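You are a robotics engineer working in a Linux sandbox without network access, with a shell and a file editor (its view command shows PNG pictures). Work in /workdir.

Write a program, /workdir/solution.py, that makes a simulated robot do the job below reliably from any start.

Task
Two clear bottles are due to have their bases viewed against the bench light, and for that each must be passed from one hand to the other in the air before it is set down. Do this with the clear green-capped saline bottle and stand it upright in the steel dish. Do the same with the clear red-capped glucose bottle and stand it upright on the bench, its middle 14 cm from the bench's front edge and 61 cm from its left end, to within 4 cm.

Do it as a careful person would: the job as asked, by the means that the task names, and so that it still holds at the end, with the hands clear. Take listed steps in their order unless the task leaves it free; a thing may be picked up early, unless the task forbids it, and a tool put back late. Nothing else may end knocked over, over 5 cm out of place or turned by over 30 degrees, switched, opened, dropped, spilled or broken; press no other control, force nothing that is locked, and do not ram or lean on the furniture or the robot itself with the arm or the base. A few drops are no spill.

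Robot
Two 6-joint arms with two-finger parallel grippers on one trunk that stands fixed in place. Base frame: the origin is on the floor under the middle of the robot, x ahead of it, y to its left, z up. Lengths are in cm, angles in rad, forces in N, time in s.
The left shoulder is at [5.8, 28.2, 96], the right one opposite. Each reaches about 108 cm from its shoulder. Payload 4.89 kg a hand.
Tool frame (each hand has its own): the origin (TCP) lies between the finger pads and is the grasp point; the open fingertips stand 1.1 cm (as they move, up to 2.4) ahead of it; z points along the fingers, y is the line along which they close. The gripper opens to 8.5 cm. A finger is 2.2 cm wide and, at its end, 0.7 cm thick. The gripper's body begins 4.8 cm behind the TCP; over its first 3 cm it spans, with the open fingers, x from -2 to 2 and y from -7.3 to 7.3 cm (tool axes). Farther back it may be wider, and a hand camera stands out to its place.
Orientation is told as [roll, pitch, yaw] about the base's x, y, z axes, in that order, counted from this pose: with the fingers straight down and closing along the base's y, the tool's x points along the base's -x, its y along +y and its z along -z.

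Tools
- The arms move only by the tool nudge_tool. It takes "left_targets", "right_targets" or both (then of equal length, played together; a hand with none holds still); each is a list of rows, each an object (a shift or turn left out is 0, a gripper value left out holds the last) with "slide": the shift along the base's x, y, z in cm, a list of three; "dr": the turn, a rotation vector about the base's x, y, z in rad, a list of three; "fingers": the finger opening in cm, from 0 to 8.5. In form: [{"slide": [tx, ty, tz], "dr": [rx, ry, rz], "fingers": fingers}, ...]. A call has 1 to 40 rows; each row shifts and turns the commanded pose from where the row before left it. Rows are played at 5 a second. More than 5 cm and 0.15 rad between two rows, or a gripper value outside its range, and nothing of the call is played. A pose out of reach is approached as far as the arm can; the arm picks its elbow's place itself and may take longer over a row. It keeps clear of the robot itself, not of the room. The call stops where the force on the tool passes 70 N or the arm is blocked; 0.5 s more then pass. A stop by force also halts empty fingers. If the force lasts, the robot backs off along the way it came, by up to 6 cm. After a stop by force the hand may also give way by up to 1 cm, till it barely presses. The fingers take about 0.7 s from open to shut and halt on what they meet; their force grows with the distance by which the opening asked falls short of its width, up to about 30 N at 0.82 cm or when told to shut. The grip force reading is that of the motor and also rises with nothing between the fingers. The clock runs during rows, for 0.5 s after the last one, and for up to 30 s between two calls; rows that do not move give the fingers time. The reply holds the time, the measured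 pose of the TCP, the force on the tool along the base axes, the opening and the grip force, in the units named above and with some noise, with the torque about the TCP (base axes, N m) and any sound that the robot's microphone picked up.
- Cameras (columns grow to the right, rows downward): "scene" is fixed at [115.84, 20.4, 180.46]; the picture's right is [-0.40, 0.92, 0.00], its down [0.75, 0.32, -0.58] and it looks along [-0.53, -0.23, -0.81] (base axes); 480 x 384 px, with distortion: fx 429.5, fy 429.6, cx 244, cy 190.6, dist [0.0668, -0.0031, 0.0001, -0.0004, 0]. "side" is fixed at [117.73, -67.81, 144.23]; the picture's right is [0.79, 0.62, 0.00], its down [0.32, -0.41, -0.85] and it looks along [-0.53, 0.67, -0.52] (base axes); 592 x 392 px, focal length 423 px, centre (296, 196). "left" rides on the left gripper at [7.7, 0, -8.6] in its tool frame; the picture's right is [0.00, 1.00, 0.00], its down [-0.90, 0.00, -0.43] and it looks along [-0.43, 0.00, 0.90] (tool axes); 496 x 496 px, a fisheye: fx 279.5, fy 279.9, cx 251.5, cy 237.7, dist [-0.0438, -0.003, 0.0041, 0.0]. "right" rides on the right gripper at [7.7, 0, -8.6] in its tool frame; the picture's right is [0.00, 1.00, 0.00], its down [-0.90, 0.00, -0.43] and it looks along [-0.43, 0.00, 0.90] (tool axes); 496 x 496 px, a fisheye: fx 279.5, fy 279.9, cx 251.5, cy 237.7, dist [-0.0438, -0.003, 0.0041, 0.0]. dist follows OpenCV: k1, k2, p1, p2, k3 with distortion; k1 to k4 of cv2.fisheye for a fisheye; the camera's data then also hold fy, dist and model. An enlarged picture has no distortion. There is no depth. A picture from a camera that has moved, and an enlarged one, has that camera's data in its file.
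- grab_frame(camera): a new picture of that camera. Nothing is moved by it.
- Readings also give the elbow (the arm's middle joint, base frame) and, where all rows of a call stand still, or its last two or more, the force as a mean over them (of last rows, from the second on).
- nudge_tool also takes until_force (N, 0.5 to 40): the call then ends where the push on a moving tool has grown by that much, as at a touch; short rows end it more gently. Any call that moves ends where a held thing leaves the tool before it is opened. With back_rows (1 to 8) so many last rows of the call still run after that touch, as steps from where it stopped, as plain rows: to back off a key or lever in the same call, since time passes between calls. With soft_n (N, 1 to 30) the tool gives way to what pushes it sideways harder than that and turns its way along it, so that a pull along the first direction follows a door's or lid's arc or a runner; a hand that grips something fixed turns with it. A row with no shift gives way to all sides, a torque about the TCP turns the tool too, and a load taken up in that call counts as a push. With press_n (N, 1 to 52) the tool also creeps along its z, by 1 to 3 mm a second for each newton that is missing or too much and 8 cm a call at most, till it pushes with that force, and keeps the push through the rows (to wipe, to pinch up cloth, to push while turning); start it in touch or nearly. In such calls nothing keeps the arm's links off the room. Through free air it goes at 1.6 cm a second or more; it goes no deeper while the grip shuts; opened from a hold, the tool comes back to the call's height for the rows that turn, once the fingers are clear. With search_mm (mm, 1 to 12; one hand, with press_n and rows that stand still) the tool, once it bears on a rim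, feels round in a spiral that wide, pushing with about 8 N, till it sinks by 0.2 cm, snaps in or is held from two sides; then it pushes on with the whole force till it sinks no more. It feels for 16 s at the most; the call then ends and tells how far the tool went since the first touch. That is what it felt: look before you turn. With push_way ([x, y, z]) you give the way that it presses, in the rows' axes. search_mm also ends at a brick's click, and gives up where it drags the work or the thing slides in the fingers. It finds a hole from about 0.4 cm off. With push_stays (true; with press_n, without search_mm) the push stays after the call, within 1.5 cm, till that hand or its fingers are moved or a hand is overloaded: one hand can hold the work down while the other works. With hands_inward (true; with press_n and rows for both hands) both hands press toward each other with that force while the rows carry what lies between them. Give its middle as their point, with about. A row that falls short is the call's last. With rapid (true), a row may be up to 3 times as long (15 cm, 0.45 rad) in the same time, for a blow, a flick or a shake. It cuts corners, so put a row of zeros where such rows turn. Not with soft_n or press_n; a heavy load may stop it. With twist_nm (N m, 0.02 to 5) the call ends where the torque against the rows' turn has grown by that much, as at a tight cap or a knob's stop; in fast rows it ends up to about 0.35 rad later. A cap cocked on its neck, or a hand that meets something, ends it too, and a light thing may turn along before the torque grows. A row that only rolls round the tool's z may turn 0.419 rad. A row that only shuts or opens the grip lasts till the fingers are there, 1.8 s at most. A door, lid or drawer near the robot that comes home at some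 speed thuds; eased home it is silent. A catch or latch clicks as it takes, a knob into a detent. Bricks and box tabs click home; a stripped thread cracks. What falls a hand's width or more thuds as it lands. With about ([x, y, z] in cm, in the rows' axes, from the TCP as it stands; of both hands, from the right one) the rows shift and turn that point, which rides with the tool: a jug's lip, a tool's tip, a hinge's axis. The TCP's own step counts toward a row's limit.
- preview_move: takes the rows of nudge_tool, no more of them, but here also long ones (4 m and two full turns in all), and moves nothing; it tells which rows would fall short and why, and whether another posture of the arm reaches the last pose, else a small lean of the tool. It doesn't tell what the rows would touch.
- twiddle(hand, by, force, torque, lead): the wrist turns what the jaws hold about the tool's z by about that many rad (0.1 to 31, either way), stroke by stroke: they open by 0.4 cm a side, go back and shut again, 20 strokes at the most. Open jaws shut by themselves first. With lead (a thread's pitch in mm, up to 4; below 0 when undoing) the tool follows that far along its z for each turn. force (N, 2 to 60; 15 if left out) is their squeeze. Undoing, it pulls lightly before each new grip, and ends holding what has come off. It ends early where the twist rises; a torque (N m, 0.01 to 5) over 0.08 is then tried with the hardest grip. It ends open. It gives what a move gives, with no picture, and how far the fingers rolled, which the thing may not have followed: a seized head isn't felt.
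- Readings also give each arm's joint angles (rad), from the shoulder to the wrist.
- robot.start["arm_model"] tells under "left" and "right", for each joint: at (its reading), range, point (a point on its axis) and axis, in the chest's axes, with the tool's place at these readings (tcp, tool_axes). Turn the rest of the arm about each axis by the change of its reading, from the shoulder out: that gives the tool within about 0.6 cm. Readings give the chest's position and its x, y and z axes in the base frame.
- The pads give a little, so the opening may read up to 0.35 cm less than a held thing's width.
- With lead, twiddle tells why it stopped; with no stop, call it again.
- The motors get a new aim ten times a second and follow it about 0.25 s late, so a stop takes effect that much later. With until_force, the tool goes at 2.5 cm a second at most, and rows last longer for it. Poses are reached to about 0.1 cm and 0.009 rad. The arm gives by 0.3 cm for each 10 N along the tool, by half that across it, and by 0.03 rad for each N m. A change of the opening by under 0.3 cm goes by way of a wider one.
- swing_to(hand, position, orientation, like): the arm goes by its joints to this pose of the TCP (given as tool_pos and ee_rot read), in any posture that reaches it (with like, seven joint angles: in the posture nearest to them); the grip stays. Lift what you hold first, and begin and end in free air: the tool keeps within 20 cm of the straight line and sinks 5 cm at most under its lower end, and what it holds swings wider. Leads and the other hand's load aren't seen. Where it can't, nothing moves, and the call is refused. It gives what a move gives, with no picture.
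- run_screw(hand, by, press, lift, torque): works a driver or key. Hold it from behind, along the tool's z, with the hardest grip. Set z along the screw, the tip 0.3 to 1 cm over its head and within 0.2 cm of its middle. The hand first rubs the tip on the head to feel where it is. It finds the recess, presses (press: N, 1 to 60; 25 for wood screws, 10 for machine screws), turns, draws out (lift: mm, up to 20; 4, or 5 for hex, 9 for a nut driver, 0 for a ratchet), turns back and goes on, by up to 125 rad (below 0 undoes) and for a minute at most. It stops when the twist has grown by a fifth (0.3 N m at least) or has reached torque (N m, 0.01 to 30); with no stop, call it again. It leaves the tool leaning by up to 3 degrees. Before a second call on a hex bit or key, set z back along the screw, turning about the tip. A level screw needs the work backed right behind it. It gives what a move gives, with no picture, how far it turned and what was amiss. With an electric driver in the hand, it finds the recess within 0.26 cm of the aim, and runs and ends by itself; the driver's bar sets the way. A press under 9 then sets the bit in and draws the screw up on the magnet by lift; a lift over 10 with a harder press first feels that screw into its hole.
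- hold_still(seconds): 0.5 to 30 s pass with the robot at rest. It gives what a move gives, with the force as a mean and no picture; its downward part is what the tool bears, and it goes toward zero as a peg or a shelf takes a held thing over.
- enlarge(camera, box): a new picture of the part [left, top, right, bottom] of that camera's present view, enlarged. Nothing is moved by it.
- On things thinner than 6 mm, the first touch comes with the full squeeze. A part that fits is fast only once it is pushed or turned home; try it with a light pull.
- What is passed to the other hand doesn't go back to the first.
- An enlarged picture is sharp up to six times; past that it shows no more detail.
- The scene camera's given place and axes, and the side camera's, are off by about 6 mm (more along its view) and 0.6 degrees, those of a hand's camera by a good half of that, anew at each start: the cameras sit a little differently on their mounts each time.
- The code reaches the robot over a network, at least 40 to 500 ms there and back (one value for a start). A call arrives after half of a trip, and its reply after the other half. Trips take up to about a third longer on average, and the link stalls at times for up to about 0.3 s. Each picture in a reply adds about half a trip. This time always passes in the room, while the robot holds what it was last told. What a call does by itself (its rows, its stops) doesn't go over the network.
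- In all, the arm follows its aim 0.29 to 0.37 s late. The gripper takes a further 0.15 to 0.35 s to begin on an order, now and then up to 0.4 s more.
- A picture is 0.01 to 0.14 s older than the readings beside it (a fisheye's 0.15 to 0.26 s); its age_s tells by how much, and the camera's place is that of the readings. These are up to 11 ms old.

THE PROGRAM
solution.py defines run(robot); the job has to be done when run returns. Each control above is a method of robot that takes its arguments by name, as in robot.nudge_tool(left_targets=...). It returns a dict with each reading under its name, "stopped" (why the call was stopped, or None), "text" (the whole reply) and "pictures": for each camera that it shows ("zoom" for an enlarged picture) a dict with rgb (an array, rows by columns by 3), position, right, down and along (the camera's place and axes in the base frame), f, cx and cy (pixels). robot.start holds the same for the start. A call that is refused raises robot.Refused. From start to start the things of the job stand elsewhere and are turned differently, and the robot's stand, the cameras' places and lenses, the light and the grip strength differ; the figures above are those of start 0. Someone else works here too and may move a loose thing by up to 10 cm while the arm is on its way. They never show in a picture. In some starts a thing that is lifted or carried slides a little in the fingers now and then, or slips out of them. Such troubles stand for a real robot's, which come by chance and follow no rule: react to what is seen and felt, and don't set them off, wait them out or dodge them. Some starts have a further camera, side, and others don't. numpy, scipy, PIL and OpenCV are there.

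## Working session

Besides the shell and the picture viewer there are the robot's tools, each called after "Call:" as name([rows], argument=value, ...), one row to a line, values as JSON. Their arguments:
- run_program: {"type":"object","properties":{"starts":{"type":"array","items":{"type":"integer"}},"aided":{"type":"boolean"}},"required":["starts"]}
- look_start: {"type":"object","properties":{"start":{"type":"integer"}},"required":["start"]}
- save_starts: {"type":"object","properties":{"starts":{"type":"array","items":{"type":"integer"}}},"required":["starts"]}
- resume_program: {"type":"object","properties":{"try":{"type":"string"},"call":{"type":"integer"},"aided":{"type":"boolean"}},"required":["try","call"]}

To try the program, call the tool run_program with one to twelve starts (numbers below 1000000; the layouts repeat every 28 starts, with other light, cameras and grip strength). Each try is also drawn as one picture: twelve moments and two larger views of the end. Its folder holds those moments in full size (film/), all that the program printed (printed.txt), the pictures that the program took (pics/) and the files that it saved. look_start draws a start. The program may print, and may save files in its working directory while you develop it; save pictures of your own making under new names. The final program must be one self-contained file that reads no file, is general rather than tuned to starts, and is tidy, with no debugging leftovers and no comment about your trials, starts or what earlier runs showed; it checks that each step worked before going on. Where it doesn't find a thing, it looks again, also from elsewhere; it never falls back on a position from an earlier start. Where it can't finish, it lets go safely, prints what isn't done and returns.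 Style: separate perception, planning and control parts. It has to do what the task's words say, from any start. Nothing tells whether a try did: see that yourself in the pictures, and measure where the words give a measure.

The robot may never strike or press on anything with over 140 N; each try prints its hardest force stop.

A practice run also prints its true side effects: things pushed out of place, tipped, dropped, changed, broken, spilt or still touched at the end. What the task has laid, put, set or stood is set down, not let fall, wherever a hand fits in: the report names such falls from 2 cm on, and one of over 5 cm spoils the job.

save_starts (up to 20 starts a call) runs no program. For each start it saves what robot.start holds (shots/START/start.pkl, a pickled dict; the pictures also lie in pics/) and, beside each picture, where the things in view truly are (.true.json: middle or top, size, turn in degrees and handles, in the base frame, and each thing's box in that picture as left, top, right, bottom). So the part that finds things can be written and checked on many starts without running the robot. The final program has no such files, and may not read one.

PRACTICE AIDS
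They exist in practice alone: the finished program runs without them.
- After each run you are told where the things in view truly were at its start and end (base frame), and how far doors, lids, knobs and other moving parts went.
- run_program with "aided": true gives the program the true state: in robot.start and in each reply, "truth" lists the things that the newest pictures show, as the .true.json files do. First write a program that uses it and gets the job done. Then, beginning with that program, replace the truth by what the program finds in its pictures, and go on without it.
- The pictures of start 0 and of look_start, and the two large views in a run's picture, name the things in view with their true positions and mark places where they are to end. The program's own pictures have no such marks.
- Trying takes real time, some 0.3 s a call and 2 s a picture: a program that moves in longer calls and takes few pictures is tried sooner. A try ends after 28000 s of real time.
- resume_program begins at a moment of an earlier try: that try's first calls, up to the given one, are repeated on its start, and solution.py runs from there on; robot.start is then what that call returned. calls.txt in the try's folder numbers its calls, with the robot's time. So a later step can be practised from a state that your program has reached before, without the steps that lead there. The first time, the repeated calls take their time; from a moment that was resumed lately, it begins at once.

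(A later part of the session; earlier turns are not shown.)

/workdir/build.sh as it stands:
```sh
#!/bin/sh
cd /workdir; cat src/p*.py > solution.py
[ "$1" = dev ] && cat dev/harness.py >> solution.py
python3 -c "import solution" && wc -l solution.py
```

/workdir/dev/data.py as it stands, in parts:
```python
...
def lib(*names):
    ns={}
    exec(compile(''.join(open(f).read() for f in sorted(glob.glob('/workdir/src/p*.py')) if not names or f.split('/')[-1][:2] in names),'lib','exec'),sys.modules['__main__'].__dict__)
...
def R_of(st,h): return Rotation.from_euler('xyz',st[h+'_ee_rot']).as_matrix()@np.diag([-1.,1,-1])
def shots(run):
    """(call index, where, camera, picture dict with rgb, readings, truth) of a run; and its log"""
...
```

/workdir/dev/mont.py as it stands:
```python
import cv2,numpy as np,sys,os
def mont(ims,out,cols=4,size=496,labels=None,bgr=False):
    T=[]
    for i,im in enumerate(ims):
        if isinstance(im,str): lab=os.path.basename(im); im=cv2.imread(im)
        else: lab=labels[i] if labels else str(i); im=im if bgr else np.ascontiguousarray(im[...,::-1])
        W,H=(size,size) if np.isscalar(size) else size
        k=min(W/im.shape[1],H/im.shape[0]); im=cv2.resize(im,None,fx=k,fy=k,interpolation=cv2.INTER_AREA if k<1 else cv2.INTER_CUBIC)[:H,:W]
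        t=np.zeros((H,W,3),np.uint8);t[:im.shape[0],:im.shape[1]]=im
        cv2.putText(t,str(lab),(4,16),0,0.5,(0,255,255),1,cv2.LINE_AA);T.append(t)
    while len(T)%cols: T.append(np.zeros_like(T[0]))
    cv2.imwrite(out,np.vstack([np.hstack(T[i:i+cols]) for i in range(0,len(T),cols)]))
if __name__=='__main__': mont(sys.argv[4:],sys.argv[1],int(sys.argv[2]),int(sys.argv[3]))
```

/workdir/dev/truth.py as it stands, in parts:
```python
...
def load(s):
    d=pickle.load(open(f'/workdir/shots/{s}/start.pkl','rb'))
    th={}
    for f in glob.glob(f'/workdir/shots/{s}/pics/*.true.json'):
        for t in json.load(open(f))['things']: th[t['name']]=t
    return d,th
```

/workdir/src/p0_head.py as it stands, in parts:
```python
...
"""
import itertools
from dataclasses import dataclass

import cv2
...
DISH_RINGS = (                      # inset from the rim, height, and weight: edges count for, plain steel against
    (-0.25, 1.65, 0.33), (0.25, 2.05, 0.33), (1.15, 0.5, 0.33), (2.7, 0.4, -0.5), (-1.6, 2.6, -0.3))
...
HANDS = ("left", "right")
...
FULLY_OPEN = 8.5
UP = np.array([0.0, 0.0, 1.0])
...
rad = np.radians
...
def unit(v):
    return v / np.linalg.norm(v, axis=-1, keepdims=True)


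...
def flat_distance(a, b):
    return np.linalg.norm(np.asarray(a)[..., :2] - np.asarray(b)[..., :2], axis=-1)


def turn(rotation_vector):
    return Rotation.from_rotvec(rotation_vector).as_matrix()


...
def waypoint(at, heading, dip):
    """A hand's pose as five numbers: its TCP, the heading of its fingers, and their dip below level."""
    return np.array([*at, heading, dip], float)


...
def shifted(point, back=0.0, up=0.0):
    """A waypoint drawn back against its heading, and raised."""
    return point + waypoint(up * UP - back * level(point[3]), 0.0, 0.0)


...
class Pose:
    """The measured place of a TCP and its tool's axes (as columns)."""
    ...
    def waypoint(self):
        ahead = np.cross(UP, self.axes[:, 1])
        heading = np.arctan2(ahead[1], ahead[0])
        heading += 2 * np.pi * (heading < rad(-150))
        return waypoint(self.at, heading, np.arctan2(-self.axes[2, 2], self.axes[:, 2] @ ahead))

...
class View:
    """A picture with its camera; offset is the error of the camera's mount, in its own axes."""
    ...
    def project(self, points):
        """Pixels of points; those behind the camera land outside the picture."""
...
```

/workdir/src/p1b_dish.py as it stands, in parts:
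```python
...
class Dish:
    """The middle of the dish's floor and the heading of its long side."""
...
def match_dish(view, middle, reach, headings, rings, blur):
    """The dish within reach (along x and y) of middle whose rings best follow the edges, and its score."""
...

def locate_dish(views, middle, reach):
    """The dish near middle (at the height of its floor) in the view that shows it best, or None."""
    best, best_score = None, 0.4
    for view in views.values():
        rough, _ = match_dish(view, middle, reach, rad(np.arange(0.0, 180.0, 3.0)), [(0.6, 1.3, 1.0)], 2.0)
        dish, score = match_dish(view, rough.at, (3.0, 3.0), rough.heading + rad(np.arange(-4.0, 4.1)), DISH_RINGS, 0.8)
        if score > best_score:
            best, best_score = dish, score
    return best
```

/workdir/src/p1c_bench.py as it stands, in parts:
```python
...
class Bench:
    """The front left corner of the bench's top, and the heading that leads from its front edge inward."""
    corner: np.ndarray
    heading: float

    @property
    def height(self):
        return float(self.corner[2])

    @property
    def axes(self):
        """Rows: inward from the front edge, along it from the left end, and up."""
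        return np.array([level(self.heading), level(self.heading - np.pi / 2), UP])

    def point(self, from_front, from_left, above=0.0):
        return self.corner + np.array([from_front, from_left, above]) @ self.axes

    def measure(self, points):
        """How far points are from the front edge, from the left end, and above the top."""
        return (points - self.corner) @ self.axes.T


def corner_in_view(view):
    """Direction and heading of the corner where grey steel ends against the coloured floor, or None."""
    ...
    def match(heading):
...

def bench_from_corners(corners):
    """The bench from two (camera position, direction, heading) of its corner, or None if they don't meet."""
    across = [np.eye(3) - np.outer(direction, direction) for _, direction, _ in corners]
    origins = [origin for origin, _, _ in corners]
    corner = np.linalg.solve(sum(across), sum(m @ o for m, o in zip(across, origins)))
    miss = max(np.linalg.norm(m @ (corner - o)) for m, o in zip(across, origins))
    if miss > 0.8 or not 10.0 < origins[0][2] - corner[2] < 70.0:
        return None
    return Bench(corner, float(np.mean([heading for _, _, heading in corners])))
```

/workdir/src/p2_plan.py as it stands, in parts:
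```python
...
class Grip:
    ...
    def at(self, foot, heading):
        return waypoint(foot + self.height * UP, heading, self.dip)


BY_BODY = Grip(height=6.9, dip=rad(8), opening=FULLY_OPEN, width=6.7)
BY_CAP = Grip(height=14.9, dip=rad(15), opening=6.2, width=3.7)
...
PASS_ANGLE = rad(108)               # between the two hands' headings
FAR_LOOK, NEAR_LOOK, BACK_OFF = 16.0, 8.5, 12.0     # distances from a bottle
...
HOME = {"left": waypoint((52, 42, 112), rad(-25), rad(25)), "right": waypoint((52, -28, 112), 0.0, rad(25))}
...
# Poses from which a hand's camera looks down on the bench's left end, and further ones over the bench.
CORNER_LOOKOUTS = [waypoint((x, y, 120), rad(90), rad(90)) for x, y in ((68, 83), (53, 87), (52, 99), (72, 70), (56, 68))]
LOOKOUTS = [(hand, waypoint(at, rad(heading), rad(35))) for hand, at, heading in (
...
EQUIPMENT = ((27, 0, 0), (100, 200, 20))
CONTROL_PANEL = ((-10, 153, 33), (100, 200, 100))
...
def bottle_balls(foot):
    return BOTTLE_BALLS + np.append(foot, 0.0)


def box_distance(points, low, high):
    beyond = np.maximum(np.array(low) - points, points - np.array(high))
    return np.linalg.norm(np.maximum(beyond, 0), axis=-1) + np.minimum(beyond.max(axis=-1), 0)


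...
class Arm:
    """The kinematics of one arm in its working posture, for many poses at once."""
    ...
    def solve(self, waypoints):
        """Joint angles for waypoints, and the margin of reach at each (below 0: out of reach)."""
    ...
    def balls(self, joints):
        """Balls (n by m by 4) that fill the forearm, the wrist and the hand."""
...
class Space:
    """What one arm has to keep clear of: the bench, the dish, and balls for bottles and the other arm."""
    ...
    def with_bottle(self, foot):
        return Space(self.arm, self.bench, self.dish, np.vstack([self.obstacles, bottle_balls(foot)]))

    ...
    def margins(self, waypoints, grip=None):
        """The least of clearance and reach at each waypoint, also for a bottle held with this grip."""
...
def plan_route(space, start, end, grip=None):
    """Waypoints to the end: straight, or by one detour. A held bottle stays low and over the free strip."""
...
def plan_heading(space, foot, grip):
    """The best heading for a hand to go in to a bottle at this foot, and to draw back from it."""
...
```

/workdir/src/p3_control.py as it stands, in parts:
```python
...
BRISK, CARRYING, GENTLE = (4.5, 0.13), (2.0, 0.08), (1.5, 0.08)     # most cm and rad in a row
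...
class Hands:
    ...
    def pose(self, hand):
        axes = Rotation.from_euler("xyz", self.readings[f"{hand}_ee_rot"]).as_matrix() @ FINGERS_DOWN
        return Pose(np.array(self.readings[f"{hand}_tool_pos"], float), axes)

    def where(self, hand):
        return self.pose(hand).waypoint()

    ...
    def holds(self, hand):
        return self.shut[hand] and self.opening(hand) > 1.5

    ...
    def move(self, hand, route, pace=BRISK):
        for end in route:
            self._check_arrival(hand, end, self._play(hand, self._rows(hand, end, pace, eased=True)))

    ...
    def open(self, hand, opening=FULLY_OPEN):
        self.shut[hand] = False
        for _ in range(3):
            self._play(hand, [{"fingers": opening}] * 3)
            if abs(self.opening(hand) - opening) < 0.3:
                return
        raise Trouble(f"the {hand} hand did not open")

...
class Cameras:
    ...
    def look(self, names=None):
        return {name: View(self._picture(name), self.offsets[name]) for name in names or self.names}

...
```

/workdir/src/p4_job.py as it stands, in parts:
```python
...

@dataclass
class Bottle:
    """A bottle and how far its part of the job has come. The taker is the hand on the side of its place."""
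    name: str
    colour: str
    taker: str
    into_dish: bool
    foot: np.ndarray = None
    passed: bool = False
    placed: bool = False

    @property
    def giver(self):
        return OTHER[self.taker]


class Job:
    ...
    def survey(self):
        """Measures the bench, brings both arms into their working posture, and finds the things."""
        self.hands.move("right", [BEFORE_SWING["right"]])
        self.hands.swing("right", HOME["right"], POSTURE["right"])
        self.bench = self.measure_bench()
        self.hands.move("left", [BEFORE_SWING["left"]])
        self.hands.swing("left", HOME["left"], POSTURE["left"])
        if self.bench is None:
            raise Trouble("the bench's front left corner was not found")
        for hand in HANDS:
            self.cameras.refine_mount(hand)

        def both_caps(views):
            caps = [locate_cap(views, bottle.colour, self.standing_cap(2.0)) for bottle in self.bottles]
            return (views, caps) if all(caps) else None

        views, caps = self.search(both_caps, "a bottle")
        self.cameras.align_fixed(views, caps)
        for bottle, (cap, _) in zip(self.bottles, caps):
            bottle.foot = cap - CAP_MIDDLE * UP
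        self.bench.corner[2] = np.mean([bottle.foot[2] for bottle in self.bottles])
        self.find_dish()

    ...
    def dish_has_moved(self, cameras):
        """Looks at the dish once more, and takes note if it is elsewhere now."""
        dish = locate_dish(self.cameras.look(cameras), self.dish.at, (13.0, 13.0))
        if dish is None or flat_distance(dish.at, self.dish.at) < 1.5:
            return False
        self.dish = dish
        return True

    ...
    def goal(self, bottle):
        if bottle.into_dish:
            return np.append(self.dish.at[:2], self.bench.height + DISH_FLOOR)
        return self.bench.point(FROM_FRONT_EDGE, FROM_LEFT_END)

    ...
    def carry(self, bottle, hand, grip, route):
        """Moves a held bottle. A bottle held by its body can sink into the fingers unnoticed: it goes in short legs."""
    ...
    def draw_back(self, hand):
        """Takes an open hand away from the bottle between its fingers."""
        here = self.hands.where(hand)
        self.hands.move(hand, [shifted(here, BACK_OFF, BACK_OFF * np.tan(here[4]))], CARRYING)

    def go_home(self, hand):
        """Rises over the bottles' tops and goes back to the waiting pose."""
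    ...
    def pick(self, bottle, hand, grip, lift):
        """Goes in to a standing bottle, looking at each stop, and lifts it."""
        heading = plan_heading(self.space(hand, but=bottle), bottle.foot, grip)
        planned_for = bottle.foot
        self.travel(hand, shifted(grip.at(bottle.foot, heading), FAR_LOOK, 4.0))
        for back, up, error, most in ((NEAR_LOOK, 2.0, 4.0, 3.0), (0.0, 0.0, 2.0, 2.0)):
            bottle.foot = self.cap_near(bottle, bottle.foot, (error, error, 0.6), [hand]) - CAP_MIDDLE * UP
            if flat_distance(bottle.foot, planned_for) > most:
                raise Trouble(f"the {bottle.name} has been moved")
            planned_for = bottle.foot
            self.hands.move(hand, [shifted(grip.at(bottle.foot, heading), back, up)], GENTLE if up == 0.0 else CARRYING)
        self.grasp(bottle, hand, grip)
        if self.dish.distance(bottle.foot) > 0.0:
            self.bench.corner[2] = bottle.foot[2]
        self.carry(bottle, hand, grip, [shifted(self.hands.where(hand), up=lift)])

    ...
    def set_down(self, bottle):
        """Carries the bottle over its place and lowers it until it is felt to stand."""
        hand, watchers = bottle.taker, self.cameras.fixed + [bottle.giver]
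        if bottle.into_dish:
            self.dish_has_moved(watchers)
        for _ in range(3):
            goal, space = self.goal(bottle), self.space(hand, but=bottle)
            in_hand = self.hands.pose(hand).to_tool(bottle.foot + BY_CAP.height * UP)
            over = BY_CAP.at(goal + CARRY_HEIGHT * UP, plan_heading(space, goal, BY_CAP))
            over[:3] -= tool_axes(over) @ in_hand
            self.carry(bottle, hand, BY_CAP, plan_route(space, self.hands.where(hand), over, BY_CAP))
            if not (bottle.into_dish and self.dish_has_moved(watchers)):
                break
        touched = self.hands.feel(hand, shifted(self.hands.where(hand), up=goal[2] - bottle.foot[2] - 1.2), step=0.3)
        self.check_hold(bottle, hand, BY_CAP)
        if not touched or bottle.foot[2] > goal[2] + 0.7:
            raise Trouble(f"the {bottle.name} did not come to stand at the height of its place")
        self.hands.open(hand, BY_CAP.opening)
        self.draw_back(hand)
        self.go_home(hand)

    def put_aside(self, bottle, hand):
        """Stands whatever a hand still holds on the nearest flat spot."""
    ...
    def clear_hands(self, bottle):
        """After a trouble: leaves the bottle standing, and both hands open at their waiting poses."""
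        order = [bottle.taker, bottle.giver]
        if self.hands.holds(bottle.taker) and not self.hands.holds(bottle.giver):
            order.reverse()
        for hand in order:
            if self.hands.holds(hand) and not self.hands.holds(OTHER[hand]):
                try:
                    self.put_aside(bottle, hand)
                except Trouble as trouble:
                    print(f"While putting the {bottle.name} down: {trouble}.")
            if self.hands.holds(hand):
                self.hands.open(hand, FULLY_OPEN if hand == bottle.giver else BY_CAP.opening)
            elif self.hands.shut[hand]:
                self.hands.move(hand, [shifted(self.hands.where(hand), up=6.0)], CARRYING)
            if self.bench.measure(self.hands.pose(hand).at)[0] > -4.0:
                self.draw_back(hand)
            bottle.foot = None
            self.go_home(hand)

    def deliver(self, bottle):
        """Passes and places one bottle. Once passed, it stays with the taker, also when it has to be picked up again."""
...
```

```bash
cd /workdir; python3 - <<'E'
def sub(f,a,b):
    s=open(f).read(); assert s.count(a)==1,(f,a,s.count(a)); open(f,'w').write(s.replace(a,b))
B='src/p1c_bench.py'
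sub(B,'''    """The front left corner of the bench's top, and the heading that leads from its front edge inward."""
    corner: np.ndarray
    heading: float
''','''    """The front left corner of the bench's top, the line on which it was sighted, and the heading inward."""
    corner: np.ndarray
    sight: np.ndarray
    heading: float
''')
sub(B,'''    @property
    def axes(self):''','''    @height.setter
    def height(self, height):
        self.corner = self.corner + self.sight * (height - self.height) / self.sight[2]

    @property
    def axes(self):''')
s=open(B).read(); s=s[:s.index('def bench_from_corners')]+'''def bench_from_corners(corners):
    """The bench from two (camera position, direction, heading) of its corner, or None if they don't agree.

    From in front of the bench its lower shelf passes for its edge, so only sightings from above it count.
    """
    origins, directions, headings = (np.array(part) for part in zip(*corners))
    across = np.eye(3) - directions[:, :, None] * directions[:, None]
    corner = np.linalg.solve(across.sum(axis=0), np.einsum("nij,nj->i", across, origins))
    bench = Bench(corner, unit(directions.sum(axis=0)), float(headings.mean()))
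    miss = np.linalg.norm(np.cross(corner - origins, directions), axis=1).max()
    from_front, _, above = bench.measure(origins).min(axis=0)
    return bench if miss < 0.8 and from_front > -3.0 and 10.0 < above < 70.0 else None
'''
open(B,'w').write(s)
D='src/p1b_dish.py'
s=open(D).read(); s=s[:s.index('def locate_dish')]+'''def locate_dish(views, middle, reach):
    """The dish near middle (at the height of its floor), from the views that show it best; or None."""
    matches = []
    for view in views.values():
        rough, _ = match_dish(view, middle, reach, rad(np.arange(0.0, 180.0, 3.0)), [(0.6, 1.3, 1.0)], 2.0)
        matches.append(match_dish(view, rough.at, (3.0, 3.0), rough.heading + rad(np.arange(-4.0, 4.1)), DISH_RINGS, 0.8))
    best, best_score = max(matches, key=lambda match: match[1])
    if best_score < 0.4:
        return None
    weights = [max(score - 0.3, 0.0) * (flat_distance(dish.at, best.at) < 2.5) for dish, score in matches]
    return Dish(np.average([dish.at for dish, _ in matches], axis=0, weights=weights), best.heading)


def dish_support(views, dish):
    """How well the views together show a dish at this very place."""
    headings = dish.heading + rad(np.array([-2.0, 0.0, 2.0]))
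    return sum(match_dish(view, dish.at, (1.1, 1.1), headings, DISH_RINGS, 0.8)[1] for view in views.values())
'''
open(D,'w').write(s)
P='src/p2_plan.py'
sub(P,'''CORNER_LOOKOUTS = [waypoint((x, y, 120), rad(90), rad(90)) for x, y in ((68, 83), (53, 87), (52, 99), (72, 70), (56, 68))]''',
'''CORNER_LOOKOUTS = [waypoint((x, y, 120), rad(90), rad(65)) for x, y in ((72, 67), (71, 84), (78, 75), (60, 95), (62, 56))]''')
J='src/p4_job.py'
sub(J,'self.bench.corner[2] = np.mean','self.bench.height = np.mean')
sub(J,'self.bench.corner[2] = bottle.foot[2]','self.bench.height = bottle.foot[2]')
sub(J,'''        dish = locate_dish(self.cameras.look(cameras), self.dish.at, (13.0, 13.0))
        if dish is None or flat_distance(dish.at, self.dish.at) < 1.5:
''','''        views = self.cameras.look(cameras)
        dish = locate_dish(views, self.dish.at, (13.0, 13.0))
        if dish is None or dish_support(views, dish) < 1.2 * dish_support(views, self.dish):
''')
sub(J,'''        hand, watchers = bottle.taker, self.cameras.fixed + [bottle.giver]
''','''        hand, watchers = bottle.taker, self.cameras.fixed + [bottle.giver]
        came_from = self.hands.where(hand)
''')
sub(J,'''        if not touched or bottle.foot[2] > goal[2] + 0.7:
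''','''        if not touched or bottle.foot[2] > goal[2] + 0.7:
            self.carry(bottle, hand, BY_CAP, [over, *plan_route(space, over, came_from, BY_CAP)])
''')
sub(J,'''                try:
                    self.put_aside(bottle, hand)
                except Trouble as trouble:
                    print(f"While putting the {bottle.name} down: {trouble}.")
            if self.hands.holds(hand):
                self.hands.open(hand, FULLY_OPEN if hand == bottle.giver else BY_CAP.opening)
            elif self.hands.shut[hand]:
                self.hands.move(hand, [shifted(self.hands.where(hand), up=6.0)], CARRYING)
            if self.bench.measure(self.hands.pose(hand).at)[0] > -4.0:
                self.draw_back(hand)
            bottle.foot = None
            self.go_home(hand)
''','''                with if_possible(f"put the {bottle.name} down"):
                    self.put_aside(bottle, hand)
            with if_possible(f"free the {hand} hand"):
                if self.hands.holds(hand):
                    self.hands.open(hand, FULLY_OPEN if hand == bottle.giver else BY_CAP.opening)
                elif self.hands.shut[hand]:
                    self.hands.move(hand, [shifted(self.hands.where(hand), up=6.0)], CARRYING)
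                if self.bench.measure(self.hands.pose(hand).at)[0] > -4.0:
                    self.draw_back(hand)
            bottle.foot = None
            with if_possible(f"take the {hand} hand home"):
                self.go_home(hand)
''')
sub(J,'''@dataclass
class Bottle:''','''@contextmanager
def if_possible(what):
    """For a step of tidying up: its trouble is told, and the next step still gets its turn."""
    try:
        yield
    except Trouble as trouble:
        print(f"Could not {what}: {trouble}.")


@dataclass
class Bottle:''')
sub('src/p0_head.py','import itertools\n','import itertools\nfrom contextlib import contextmanager\n')
E
./build.sh dev; python3 - <<'E' 2>&1 | head -30
import pickle,glob,numpy as np,sys
sys.path.insert(0,'dev')
from data import *
lib('p0','p1','p2')
np.set_printoptions(precision=2,suppress=True,linewidth=200)
L=pickle.load(open('runs/009_start17/log.pkl','rb'))
arm=Arm(L['start'],'left'); arm.posture=np.array([-0.766, 0.5, 0.0, 0.8, 1.161, 1.567, -2.335])
print(arm.solve(np.array(CORNER_LOOKOUTS)))
E
```

```text
1202 solution.py
(array([[-0.42,  0.43,  0.  ,  1.  ,  1.62,  1.97, -2.03],
       [-0.64,  0.57,  0.  ,  0.81,  1.65,  1.92, -2.26],
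       [-0.48,  0.68,  0.  ,  0.6 ,  1.5 ,  1.95, -2.1 ],
       [-0.87,  0.47,  0.  ,  0.98,  1.79,  1.85, -2.48],
       [-0.31,  0.13,  0.  ,  1.38,  1.65,  1.99, -1.91]]), array([9.7 , 7.72, 5.69, 5.7 , 9.82]))
```

Call:
run_program(starts=[26,29,30,31,32,33,34,35,36,38,39,40], aided=true)

```text
start 26: the program ran to its end; ended at 161 s after 128 calls; force stops 0; side effects: none; picture: runs/010_start26/film.png
truly, at the start (base frame, cm): saline bottle middle [79.4, -9.9, 98.0], turned 68.0 degrees; steel dish middle [74.8, -47.1, 91.0], turned 27.0 degrees; glucose bottle middle [82.9, 10.0, 98.0], turned -103.0 degrees; steel bench top [108.5, -0.5, 90.0], turned -90.0 degrees
truly, at the end (base frame, cm): saline bottle middle [75.7, -46.9, 98.4], turned -26.0 degrees; steel dish middle [74.8, -47.1, 91.0], turned 27.0 degrees; glucose bottle middle [79.3, 29.3, 98.0], turned -39.0 degrees; steel bench top [108.5, -0.5, 90.0], turned -90.0 degrees
truly, parts that move: right bench drawer slides from 0 (shut) to 400 (open) mm: 0 at the start, 0 to 0 on the way, 0 at the end; left bench drawer slides from 0 (shut) to 400 (open) mm: 0 at the start, 0 to 0 on the way, 0 at the end; stirrer plate stir dial turns from 0 (shut) to 180 (open) degrees: 0 at the start, 0 to 0 on the way, 0 at the end
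Done: the saline bottle was passed from hand to hand and stands in the steel dish.
Done: the glucose bottle was passed from hand to hand and stands at its place on the bench.

start 29: the program ran to its end; ended at 221 s after 174 calls; force stops 0; side effects: none; picture: runs/010_start29/film.png
truly, at the start (base frame, cm): saline bottle middle [77.9, -8.8, 98.0], turned 84.0 degrees; steel dish middle [77.0, -43.0, 91.0], turned -13.0 degrees; glucose bottle middle [80.4, 10.7, 98.0], turned -28.0 degrees; steel bench top [108.5, -0.5, 90.0], turned -90.0 degrees
truly, at the end (base frame, cm): saline bottle middle [76.6, -43.6, 98.4], turned 3.0 degrees; steel dish middle [77.0, -43.0, 91.0], turned -13.0 degrees; glucose bottle middle [79.4, 28.9, 98.0], turned 9.0 degrees; steel bench top [108.5, -0.5, 90.0], turned -90.0 degrees
truly, parts that move: left bench drawer slides from 0 (shut) to 400 (open) mm: 0 at the start, 0 to 0 on the way, 0 at the end; right bench drawer slides from 0 (shut) to 400 (open) mm: 0 at the start, 0 to 0 on the way, 0 at the end; stop button slides from 0 (shut) to 5 (open) mm: -0 at the start, -0 to -0 on the way, -0 at the end; main switch turns from 0 (shut) to 90 (open) degrees: 90 at the start, 90 to 90 on the way, 90 at the end
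Starting over with the saline bottle: the saline bottle slid too far in the left hand.
Starting over with the glucose bottle: the left hand did not get there (stopped in row 10 (left hand): the held thing left the tool; the commanded pose is now the measured one).
Done: the saline bottle was passed from hand to hand and stands in the steel dish.
Done: the glucose bottle was passed from hand to hand and stands at its place on the bench.

start 30: the program ran to its end; ended at 435 s after 232 calls; force stops 0; side effects: none; picture: runs/010_start30/film.png
truly, at the start (base frame, cm): saline bottle middle [77.5, -8.9, 98.0], turned -138.0 degrees; steel dish middle [74.8, -35.0, 91.0], turned -83.0 degrees; glucose bottle middle [74.2, 10.9, 98.0], turned 25.0 degrees; steel bench top [108.5, -0.5, 90.0], turned -90.0 degrees
truly, at the end (base frame, cm): saline bottle middle [78.0, -13.0, 98.0], turned 93.0 degrees; steel dish middle [74.8, -35.0, 91.0], turned -83.0 degrees; glucose bottle middle [74.2, 10.9, 98.0], turned 25.0 degrees; steel bench top [108.5, -0.5, 90.0], turned -90.0 degrees
truly, parts that move: right bench drawer slides from 0 (shut) to 400 (open) mm: 0 at the start, 0 to 0 on the way, 0 at the end; left bench drawer slides from 0 (shut) to 400 (open) mm: 0 at the start, 0 to 0 on the way, 0 at the end
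Starting over with the saline bottle: the saline bottle slipped in or out of the left hand.
Starting over with the saline bottle: there is no safe way to move the hand there.
Starting over with the saline bottle: there is no safe way to move the hand there.
Starting over with the saline bottle: there is no safe way to move the hand there.
Starting over with the saline bottle: there is no safe way to move the hand there.
Starting over with the saline bottle: there is no safe way to move the hand there.
Starting over with the saline bottle: there is no safe way to move the hand there.
Starting over with the saline bottle: there is no safe way to move the hand there.
Stopped: the saline bottle did not get to its place in 8 attempts.
Not done: the saline bottle was not passed, and does not stand in the steel dish.
Not done: the glucose bottle was not passed, and does not stand at its place on the bench.

start 31: the program ran to its end; ended at 36 s after 14 calls; force stops 0; side effects: none; picture: runs/010_start31/film.png
truly, at the start (base frame, cm): saline bottle middle [72.3, -0.6, 98.0], turned -11.0 degrees; steel dish middle [73.0, -33.0, 91.0], turned 19.0 degrees; glucose bottle middle [75.9, 21.6, 98.0], turned 79.0 degrees; steel bench top [108.5, 9.5, 90.0], turned -90.0 degrees
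truly, at the end (base frame, cm): saline bottle middle [72.3, -0.6, 98.0], turned -11.0 degrees; steel dish middle [73.0, -33.0, 91.0], turned 19.0 degrees; glucose bottle middle [75.9, 21.6, 98.0], turned 79.0 degrees; steel bench top [108.5, 9.5, 90.0], turned -90.0 degrees
Stopped: the bench's front left corner was not found.
Not done: the saline bottle was not passed, and does not stand in the steel dish.
Not done: the glucose bottle was not passed, and does not stand at its place on the bench.

start 32: the program ran to its end; ended at 35 s after 14 calls; force stops 0; side effects: none; picture: runs/010_start32/film.png
truly, at the start (base frame, cm): saline bottle middle [74.1, -6.4, 98.0], turned 132.0 degrees; steel dish middle [81.2, -34.2, 91.0], turned 178.0 degrees; glucose bottle middle [74.1, 13.4, 98.0], turned 125.0 degrees; steel bench top [108.5, 4.5, 90.0], turned -90.0 degrees
truly, at the end (base frame, cm): saline bottle middle [74.1, -6.4, 98.0], turned 132.0 degrees; steel dish middle [81.2, -34.2, 91.0], turned 178.0 degrees; glucose bottle middle [74.1, 13.4, 98.0], turned 125.0 degrees; steel bench top [108.5, 4.5, 90.0], turned -90.0 degrees
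Stopped: the bench's front left corner was not found.
Not done: the saline bottle was not passed, and does not stand in the steel dish.
Not done: the glucose bottle was not passed, and does not stand at its place on the bench.

start 33: the program ran to its end; ended at 169 s after 128 calls; force stops 0; side effects: none; picture: runs/010_start33/film.png
truly, at the start (base frame, cm): saline bottle middle [72.8, -8.2, 98.0], turned 123.0 degrees; steel dish middle [73.3, -46.5, 91.0], turned 169.0 degrees; glucose bottle middle [71.6, 8.3, 98.0], turned 36.0 degrees; steel bench top [103.5, -0.5, 90.0], turned -90.0 degrees
truly, at the end (base frame, cm): saline bottle middle [73.6, -46.3, 98.4], turned 19.0 degrees; steel dish middle [73.3, -46.5, 91.0], turned 169.0 degrees; glucose bottle middle [74.4, 29.1, 98.0], turned 95.0 degrees; steel bench top [103.5, -0.5, 90.0], turned -90.0 degrees; right bench drawer middle [78.6, -25.3, 77.2], slid to 0.0 (shut 0.0, open 40.0); wetted ampicillin vial middle [90.5, -18.0, 93.2], turned -100.0 degrees
truly, parts that move: right bench drawer slides from 0 (shut) to 400 (open) mm: 0 at the start, 0 to 0 on the way, 0 at the end; lab balance tare button slides from 0 (shut) to 2 (open) mm: -0 at the start, -0 to -0 on the way, -0 at the end; left bench drawer slides from 0 (shut) to 400 (open) mm: 0 at the start, 0 to 0 on the way, 0 at the end; stop button slides from 0 (shut) to 5 (open) mm: -0 at the start, -0 to -0 on the way, -0 at the end; stirrer plate stir dial turns from 0 (shut) to 180 (open) degrees: 0 at the start, 0 to 0 on the way, 0 at the end
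Done: the saline bottle was passed from hand to hand and stands in the steel dish.
Done: the glucose bottle was passed from hand to hand and stands at its place on the bench.

start 34: the program ran to its end; ended at 32 s after 14 calls; force stops 0; side effects: none; picture: runs/010_start34/film.png
truly, at the start (base frame, cm): saline bottle middle [74.2, -4.5, 98.0], turned -70.0 degrees; steel dish middle [76.1, -40.3, 91.0], turned 87.0 degrees; glucose bottle middle [75.8, 16.5, 98.0], turned -40.0 degrees; steel bench top [108.5, 4.5, 90.0], turned -90.0 degrees
truly, at the end (base frame, cm): saline bottle middle [74.2, -4.5, 98.0], turned -70.0 degrees; steel dish middle [76.1, -40.3, 91.0], turned 87.0 degrees; glucose bottle middle [75.8, 16.5, 98.0], turned -40.0 degrees; steel bench top [108.5, 4.5, 90.0], turned -90.0 degrees; stop button middle [54.0, -63.9, 131.2], slid to -0.0 (shut 0.0, open 0.5)
truly, parts that move: stop button slides from 0 (shut) to 5 (open) mm: -0 at the start, -0 to -0 on the way, -0 at the end
Stopped: the bench's front left corner was not found.
Not done: the saline bottle was not passed, and does not stand in the steel dish.
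Not done: the glucose bottle was not passed, and does not stand at its place on the bench.

start 35: the program ran to its end; ended at 32 s after 14 calls; force stops 0; side effects: none; picture: runs/010_start35/film.png
truly, at the start (base frame, cm): saline bottle middle [84.5, -5.4, 98.0], turned -16.0 degrees; steel dish middle [82.5, -33.7, 91.0], turned 12.0 degrees; glucose bottle middle [80.7, 16.6, 98.0], turned 79.0 degrees; steel bench top [113.5, 4.5, 90.0], turned -90.0 degrees
truly, at the end (base frame, cm): saline bottle middle [84.5, -5.4, 98.0], turned -16.0 degrees; steel dish middle [82.5, -33.7, 91.0], turned 12.0 degrees; glucose bottle middle [80.7, 16.6, 98.0], turned 79.0 degrees; steel bench top [113.5, 4.5, 90.0], turned -90.0 degrees; stop button middle [59.0, -63.9, 131.2], slid to -0.0 (shut 0.0, open 0.5)
truly, parts that move: stop button slides from 0 (shut) to 5 (open) mm: -0 at the start, -0 to -0 on the way, -0 at the end
Stopped: the bench's front left corner was not found.
Not done: the saline bottle was not passed, and does not stand in the steel dish.
Not done: the glucose bottle was not passed, and does not stand at its place on the bench.

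start 36: the program ran to its end; ended at 32 s after 14 calls; force stops 0; side effects: none; picture: runs/010_start36/film.png
truly, at the start (base frame, cm): saline bottle middle [82.7, -6.8, 98.0], turned 101.0 degrees; steel dish middle [79.8, -32.7, 91.0], turned -146.0 degrees; glucose bottle middle [83.2, 13.9, 98.0], turned 133.0 degrees; steel bench top [113.5, 4.5, 90.0], turned -90.0 degrees
truly, at the end (base frame, cm): saline bottle middle [82.7, -6.8, 98.0], turned 101.0 degrees; steel dish middle [79.8, -32.7, 91.0], turned -146.0 degrees; glucose bottle middle [83.2, 13.9, 98.0], turned 133.0 degrees; steel bench top [113.5, 4.5, 90.0], turned -90.0 degrees
Stopped: the bench's front left corner was not found.
Not done: the saline bottle was not passed, and does not stand in the steel dish.
Not done: the glucose bottle was not passed, and does not stand at its place on the bench.

start 38: the program ran to its end; ended at 35 s after 14 calls; force stops 0; side effects: none; picture: runs/010_start38/film.png
truly, at the start (base frame, cm): saline bottle middle [79.3, -3.7, 98.0], turned -72.0 degrees; steel dish middle [75.3, -33.7, 91.0], turned -144.0 degrees; glucose bottle middle [81.5, 14.0, 98.0], turned 62.0 degrees; steel bench top [108.5, 4.5, 90.0], turned -90.0 degrees
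truly, at the end (base frame, cm): saline bottle middle [79.3, -3.7, 98.0], turned -72.0 degrees; steel dish middle [75.3, -33.7, 91.0], turned -144.0 degrees; glucose bottle middle [81.5, 14.0, 98.0], turned 62.0 degrees; steel bench top [108.5, 4.5, 90.0], turned -90.0 degrees
Stopped: the bench's front left corner was not found.
Not done: the saline bottle was not passed, and does not stand in the steel dish.
Not done: the glucose bottle was not passed, and does not stand at its place on the bench.

start 39: the program ran to its end; ended at 33 s after 14 calls; force stops 0; side effects: none; picture: runs/010_start39/film.png
truly, at the start (base frame, cm): saline bottle middle [79.0, -6.9, 98.0], turned 17.0 degrees; steel dish middle [74.9, -28.6, 91.0], turned -11.0 degrees; glucose bottle middle [81.4, 15.9, 98.0], turned 155.0 degrees; steel bench top [108.5, 4.5, 90.0], turned -90.0 degrees
truly, at the end (base frame, cm): saline bottle middle [79.0, -6.9, 98.0], turned 17.0 degrees; steel dish middle [74.9, -28.6, 91.0], turned -11.0 degrees; glucose bottle middle [81.4, 15.9, 98.0], turned 155.0 degrees; steel bench top [108.5, 4.5, 90.0], turned -90.0 degrees
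Stopped: the bench's front left corner was not found.
Not done: the saline bottle was not passed, and does not stand in the steel dish.
Not done: the glucose bottle was not passed, and does not stand at its place on the bench.

start 40: the program ran to its end; ended at 35 s after 14 calls; force stops 0; side effects: none; picture: runs/010_start40/film.png
truly, at the start (base frame, cm): saline bottle middle [79.1, -6.4, 98.0], turned 76.0 degrees; steel dish middle [82.1, -36.0, 91.0], turned -14.0 degrees; glucose bottle middle [78.6, 14.5, 98.0], turned -139.0 degrees; steel bench top [113.5, 4.5, 90.0], turned -90.0 degrees
truly, at the end (base frame, cm): saline bottle middle [79.1, -6.4, 98.0], turned 76.0 degrees; steel dish middle [82.1, -36.0, 91.0], turned -14.0 degrees; glucose bottle middle [78.6, 14.5, 98.0], turned -139.0 degrees; steel bench top [113.5, 4.5, 90.0], turned -90.0 degrees
Stopped: the bench's front left corner was not found.
Not done: the saline bottle was not passed, and does not stand in the steel dish.
Not done: the glucose bottle was not passed, and does not stand at its place on the bench.
```

```bash
cd /workdir; cat > /tmp/c1.py <<'E'
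import sys,glob,os
sys.path.insert(0,'/workdir/dev')
from data import *
from mont import mont
lib('p0','p1')
np.set_printoptions(precision=1,suppress=True,linewidth=200)
ims=[];labs=[]
for f in sorted(glob.glob('/workdir/runs/010*/log.pkl')):
    run_=f.split('/')[-2]; S,L=shots(run_); line=''
    for i,where,c,p,st,th in S:
        if 'measure_bench' not in where: continue
        v=View(p,L['offsets'][c]); b=th['steel bench']['top']; tr=np.array([b[0]-43.5,b[1]+90.5,90])
        s=corner_in_view(v)
        im=p['rgb'].copy(); cv2.circle(im,tuple(v.project(tr).astype(int)),5,(0,255,0),1)
        if s:
            hit=v.position+s[0]*(90-v.position[2])/s[0][2]; line+=f' {(hit-tr)[:2]} {np.degrees(s[1]):.1f}'; cv2.circle(im,tuple(v.project(hit).astype(int)),3,(255,0,0),-1)
        else: line+=' None'
        if run_[-2:] in('31','35'): ims.append(im);labs.append(str(v.position))
    print(run_[-7:],tr[:2],line)
mont(ims,'/tmp/m.png',5,320,labs)
E
python3 /tmp/c1.py 2>&1 | head -20
```

```text
start26 [65. 90.]  None [0.  0.2] 0.0 [ 0.1 -0.2] 0.4
start29 [65. 90.]  None [ 0.2 -0.1] 0.0 [ 0.3 -0.5] 0.0
start30 [65. 90.]  None [0.  0.2] -0.4 [ 0.2 -0.3] 0.0
start31 [ 65. 100.]  None None None [-0.4  0.1] -0.4 None
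start32 [65. 95.]  None [-0.2 -0.1] 0.0 None [-0.5  1.2] 0.0 None
start33 [60. 90.]  None [0.  0.2] 0.0 [ 0.2 -0.2] 0.4
start34 [65. 95.]  None [0.2 0.1] -0.8 None [-0.5  1. ] 0.0 None
start35 [70. 95.]  None [0.  0.1] 0.0 None [-3.5  1.4] -0.4 None
start36 [70. 95.]  None [-0.4  0.5] 0.0 None [-3.8  1.5] 0.4 None
start38 [65. 95.]  None [ 0.1 -0.1] 0.0 None [-0.1  1. ] 0.0 None
start39 [65. 95.]  None [0.1 0. ] 0.0 None [-0.1  1.5] -0.4 None
start40 [70. 95.]  None [-0.1  0.2] -0.8 None [-3.7  1.3] -0.4 None
```

View /tmp/m.png

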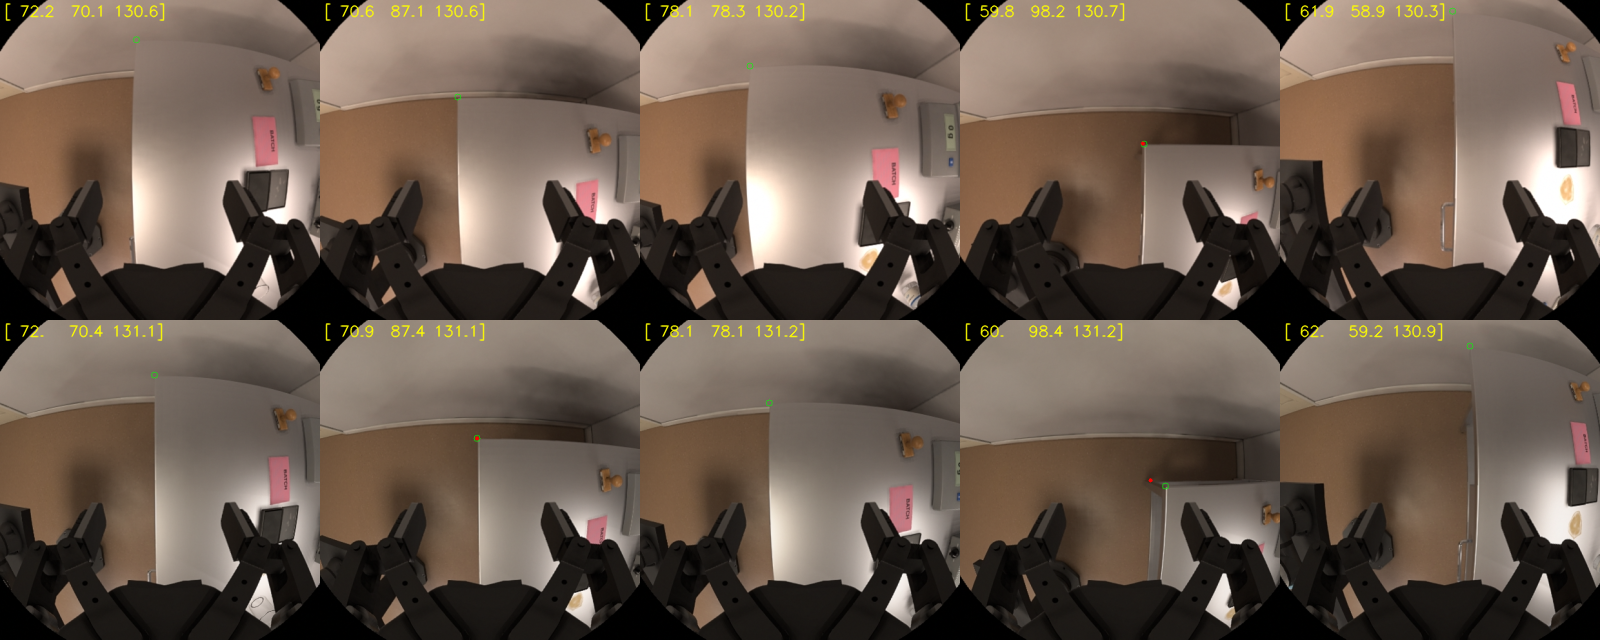

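```bash
cd /workdir; python3 dev/an.py 010 2>&1| grep -v "Fmax 2" | cut -c1-170 | head -30; python3 dev/an.py 010_start30 28 75 2>&1| cut -c1-170 | head -30; cat > /tmp/p1.py <<'E'
import sys,glob,os
sys.path.insert(0,'/workdir/dev')
from data import *
lib('p0','p1','p2')
np.set_printoptions(precision=1,suppress=True,linewidth=200)
L=pickle.load(open('/workdir/runs/010_start30/log.pkl','rb'))
arms={h:Arm(L['start'],h) for h in HANDS}
bench=Bench(L['bench'][0],-UP,0.);dish=Dish(*L['dish'])
sal=np.array([78,-13,90.]);glu=np.array([74.2,10.9,90.])
other=arms['right'].balls(arms['right'].solve(HOME['right'][None])[0])[0]
sp=Space(arms['left'],bench,dish,np.vstack([bottle_balls(glu),other]))
h=plan_heading(sp,sal,BY_BODY);print(np.degrees(h))
end=shifted(BY_BODY.at(sal,h),FAR_LOOK,4.)
print(end,sp.margins(end[None]),sp.with_bottle(sal).margins(np.linspace(HOME['left'],end,12)))
for d in range(-90,0,5):
    hold=BY_BODY.at(sal,rad(d)); print(d,sp.margins(np.linspace(shifted(hold,18,4),hold,7)))
E
python3 /tmp/p1.py 2>&1 | head -30
```

```text
010_start26 Fmax 6
010_start29 Fmax 5 
    33 ['carry', 'move'] sal left d[-2.8  0.   0.3] c[ 77.9  -8.9 102.2] tilt0 
    127 ['carry', 'move'] stopped in row 10 (left hand): the held thing left the tool; the commanded pose is now the
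010_start30 Fmax 5 
    33 ['carry', 'move'] sal left d[-6.9  0.   0.8] c[77.4 -9.  98. ] tilt0
010_start31 Fmax 1
010_start33 Fmax 5
010_start36 Fmax 1
010_start38 Fmax 1
29 pick>move nudge t49.8 l [77.7 -9.2 96.8] F[ 0.8  0.8 -0.7] w8.52  s[77.5 -8.9 98. ]t0 g[74.2 10.9 98. ]t0
31 grasp>close nudge t53.4 l [77.7 -9.2 96.8] F[1.1 0.6 0.6] w6.72  s[77.5 -9.1 98. ]t0 g[74.2 10.9 98. ]t0
33 carry>move nudge t57.4 l [ 77.7  -9.2 103.7] F[0.2 0.2 0.4] w4.22  s[77.4 -9.  98. ]t0 g[74.2 10.9 98. ]t0
34 put_aside>feel nudge t59.2 l [ 77.8  -9.2 103.7] F[-0.7 -0.3  0.8] w4.22 stopped in row 4 (left hand): the force on the tool changed by as much s[77.4 -9.  98. ]t0 g[7
35 clear_hands>open nudge t61.6 l [ 77.9  -9.2 103.8] F[-0.3  0.3  0.3] w8.51  s[77.4 -9.  98. ]t0 g[74.2 10.9 98. ]t0
36 draw_back>move nudge t64.9 l [ 67.4  -3.1 105.5] F[-0.3 -0.3 -0.1] w8.51  s[77.4 -9.  98. ]t0 g[74.2 10.9 98. ]t0
37 go_home>move nudge t66.5 l [ 67.4  -3.1 110.8] F[-0.2  0.5 -0.5] w8.51  s[77.4 -9.  98. ]t0 g[74.2 10.9 98. ]t0
38 travel>move nudge t71.0 l [ 52.   41.9 112. ] F[ 0.3 -0.7 -0.2] w8.51  s[77.4 -9.  98. ]t0 g[74.2 10.9 98. ]t0
47 travel>move nudge t81.5 l [ 63.8  -0.7 100.8] F[-0.1  0.5  0.2] w8.51  s[77.4 -9.  98. ]t0 g[74.2 10.9 98. ]t0
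49 pick>move nudge t84.5 l [70.2 -4.8 98.8] F[-0.1 -0.8  0. ] w8.51  s[77.4 -9.  98. ]t0 g[74.2 10.9 98. ]t0
51 pick>move nudge t88.2 l [77.6 -9.2 96.7] F[0.7 0.3 0.2] w8.51  s[77.4 -9.  98. ]t0 g[74.2 10.9 98. ]t0
53 grasp>close nudge t91.5 l [77.6 -9.2 96.8] F[ 0.8 -0.1 -0.4] w6.71  s[77.4 -9.1 98. ]t0 g[74.2 10.9 98. ]t0
55 carry>move nudge t94.5 l [ 77.7  -9.2 103.8] F[-0.3 -0.9 -3.3] w6.71  s[ 77.5  -9.1 105.1]t0 g[74.2 10.9 98. ]t0
57 carry>move nudge t97.6 l [ 77.7 -13.2 103.8] F[ 0.6  0.5 -3.5] w6.71  s[ 77.5 -13.  105.1]t0 g[74.2 10.9 98. ]t0
59 hand_over>open nudge t100.5 r [ 52. -28. 112.] F[ 0.  -0.2  0.8] w6.24  s[ 77.5 -13.  105. ]t0 g[74.2 10.9 98. ]t0
60 go_home>open nudge t102.8 r [ 52. -28. 112.] F[-0.5  0.3  0.7] w8.55  s[ 77.5 -13.  105. ]t0 g[74.2 10.9 98. ]t0
61 put_aside>feel nudge t109.2 l [ 77.7 -13.3  96.8] F[ 0.2  0.1 -3.6] w6.71 stopped in row 27 (left hand): the force on the tool changed by as muc s[ 77.5 -13.1  98. ]t0
62 clear_hands>open nudge t111.3 l [ 77.7 -13.3  96.8] F[ 0.5 -0.9  0.1] w8.51  s[ 77.5 -13.1  98. ]t0 g[74.2 10.9 98. ]t0
63 draw_back>move nudge t114.5 l [69.1 -4.9 98.5] F[0.2 0.3 0.5] w8.51  s[ 77.5 -13.1  98. ]t0 g[74.2 10.9 98. ]t0
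64 go_home>move nudge t116.8 l [ 69.   -4.9 110.8] F[-0.3  0.5  0. ] w8.51  s[ 77.5 -13.1  98. ]t0 g[74.2 10.9 98. ]t0
65 travel>move nudge t121.5 l [ 52.1  42.  112.1] F[ 0.5 -0.2 -0.7] w8.51  s[ 77.5 -13.1  98. ]t0 g[74.2 10.9 98. ]t0
74 travel>move nudge t132.2 l [ 63.4  -5.8 101. ] F[-0.6  0.9 -0.2] w8.51  s[ 77.5 -13.1  98. ]t0 g[74.2 10.9 98. ]t0
-22.369564533985397
[ 63.2  -6.9 100.9  -0.4   0.1] [11.3] [ 4.1  6.3  8.2  8.1  8.1  8.3  8.6  9.   7.8  7.6  8.9 11.3]
-90 [ -8.6  -5.6  -6.   -6.1  -6.2  -7.8 -10.4]
-85 [-2.1 -4.7 -4.9 -5.2 -5.5 -5.6 -7.3]
-80 [-2.5 -5.4 -5.6 -6.1 -6.2 -6.  -8. ]
-75 [-2.8 -4.1 -4.3 -4.6 -4.9 -5.1 -6.6]
-70 [-3.7 -3.9 -2.7 -2.8 -3.  -3.5 -4.6]
-65 [-3.5 -3.2 -1.4 -0.8 -1.  -1.5 -2.6]
-60 [-1.8 -1.4 -0.7  1.2  1.   0.5 -0.9]
-55 [0.1 0.3 0.5 2.  2.9 2.5 0.1]
-50 [2.  1.7 2.  2.9 4.7 3.5 1.3]
-45 [3.9 3.3 3.6 4.1 5.3 4.4 1.4]
-40 [5.8 5.  5.  5.4 6.  4.6 1.7]
-35 [7.6 6.7 6.4 6.7 6.  4.9 2.2]
-30 [9.4 8.5 7.8 7.4 6.  5.3 3. ]
-25 [11.1 10.1  9.3  7.8  6.1  5.3  3.9]
-20 [11.1 11.  10.3  8.2  6.3  5.3  4.7]
-15 [ 9.6  9.8 10.   8.5  6.5  5.3  4.7]
-10 [8.2 8.2 7.3 6.4 6.1 5.3 4.7]
-5 [6.4 5.  4.2 3.5 3.4 3.9 4.7]
```

```bash
cd /workdir; cat > /tmp/p2.py <<'E'
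import sys,glob,os
sys.path.insert(0,'/workdir/dev')
from data import *
lib('p0','p1','p2')
np.set_printoptions(precision=1,suppress=True,linewidth=200)
L=pickle.load(open('/workdir/runs/010_start30/log.pkl','rb'))
arms={h:Arm(L['start'],h) for h in HANDS}
bench=Bench(L['bench'][0],-UP,0.);dish=Dish(*L['dish'])
st=L['log'][58][3]
sal=np.array([77.5,-13,97.]);glu=np.array([74.2,10.9,90.])
other=arms['left'].balls(np.array(st['left_joint angles'])[None])[0]
gw=Pose(np.array(st['left_tool_pos']),R_of(st,'left')).waypoint();print(gw[:3],np.degrees(gw[3:]))
h=gw[3]+PASS_ANGLE
end=shifted(BY_CAP.at(sal,h),9.5)
for name,obs in(('all',np.vstack([bottle_balls(glu),bottle_balls(sal),other])),('no arm',np.vstack([bottle_balls(glu),bottle_balls(sal)])),('glu',bottle_balls(glu))):
    sp=Space(arms['right'],bench,dish,obs)
    print(name,sp.margins(np.linspace(HOME['right'],end,12)))
j,r=arms['right'].solve(np.linspace(HOME['right'],end,12));print(r);print(j[-1],end)
b=arms['right'].balls(j)[-1]; m=bench.measure(b[:,:3]); print(box_distance(m,*EQUIPMENT)-b[:,3]);print(box_distance(m,*CONTROL_PANEL)-b[:,3])
E
python3 /tmp/p2.py 2>&1 | head -30
```

```text
[ 77.7 -13.2 103.8] [-44.1   8. ]
all [8.7 8.9 9.1 9.3 9.3 9.3 8.8 5.8 3.4 2.2 1.1 0.3]
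no arm [8.7 8.9 9.1 9.3 9.3 9.3 8.8 5.8 3.4 2.2 1.1 0.3]
glu [8.7 8.9 9.1 9.3 9.3 9.3 8.8 5.8 3.4 2.2 1.1 0.3]
[8.7 8.9 9.1 9.3 9.3 9.3 9.1 8.7 8.1 7.2 5.9 4. ]
[-0.2  0.6  0.   1.1 -0.7 -0.3 -0.9] [ 73.3 -21.5 111.9   1.1   0.3]
[59.4 53.1 46.9 40.7 34.5 28.4 22.4 22.4 21.1 19.8 21.7 22.8 23.8 24.1 22.2 13.3 13.6 14.1 15.8 20.  19.7 21.6 23.2 22.4 24.4]
[23.6 17.5 11.7  6.6  3.4  1.8  0.3  0.3  6.4 12.6 43.9 41.7 39.2 35.8 32.4 39.9 37.3 34.5 31.8 31.4 28.8 25.2 21.3 32.2 15.3]
```

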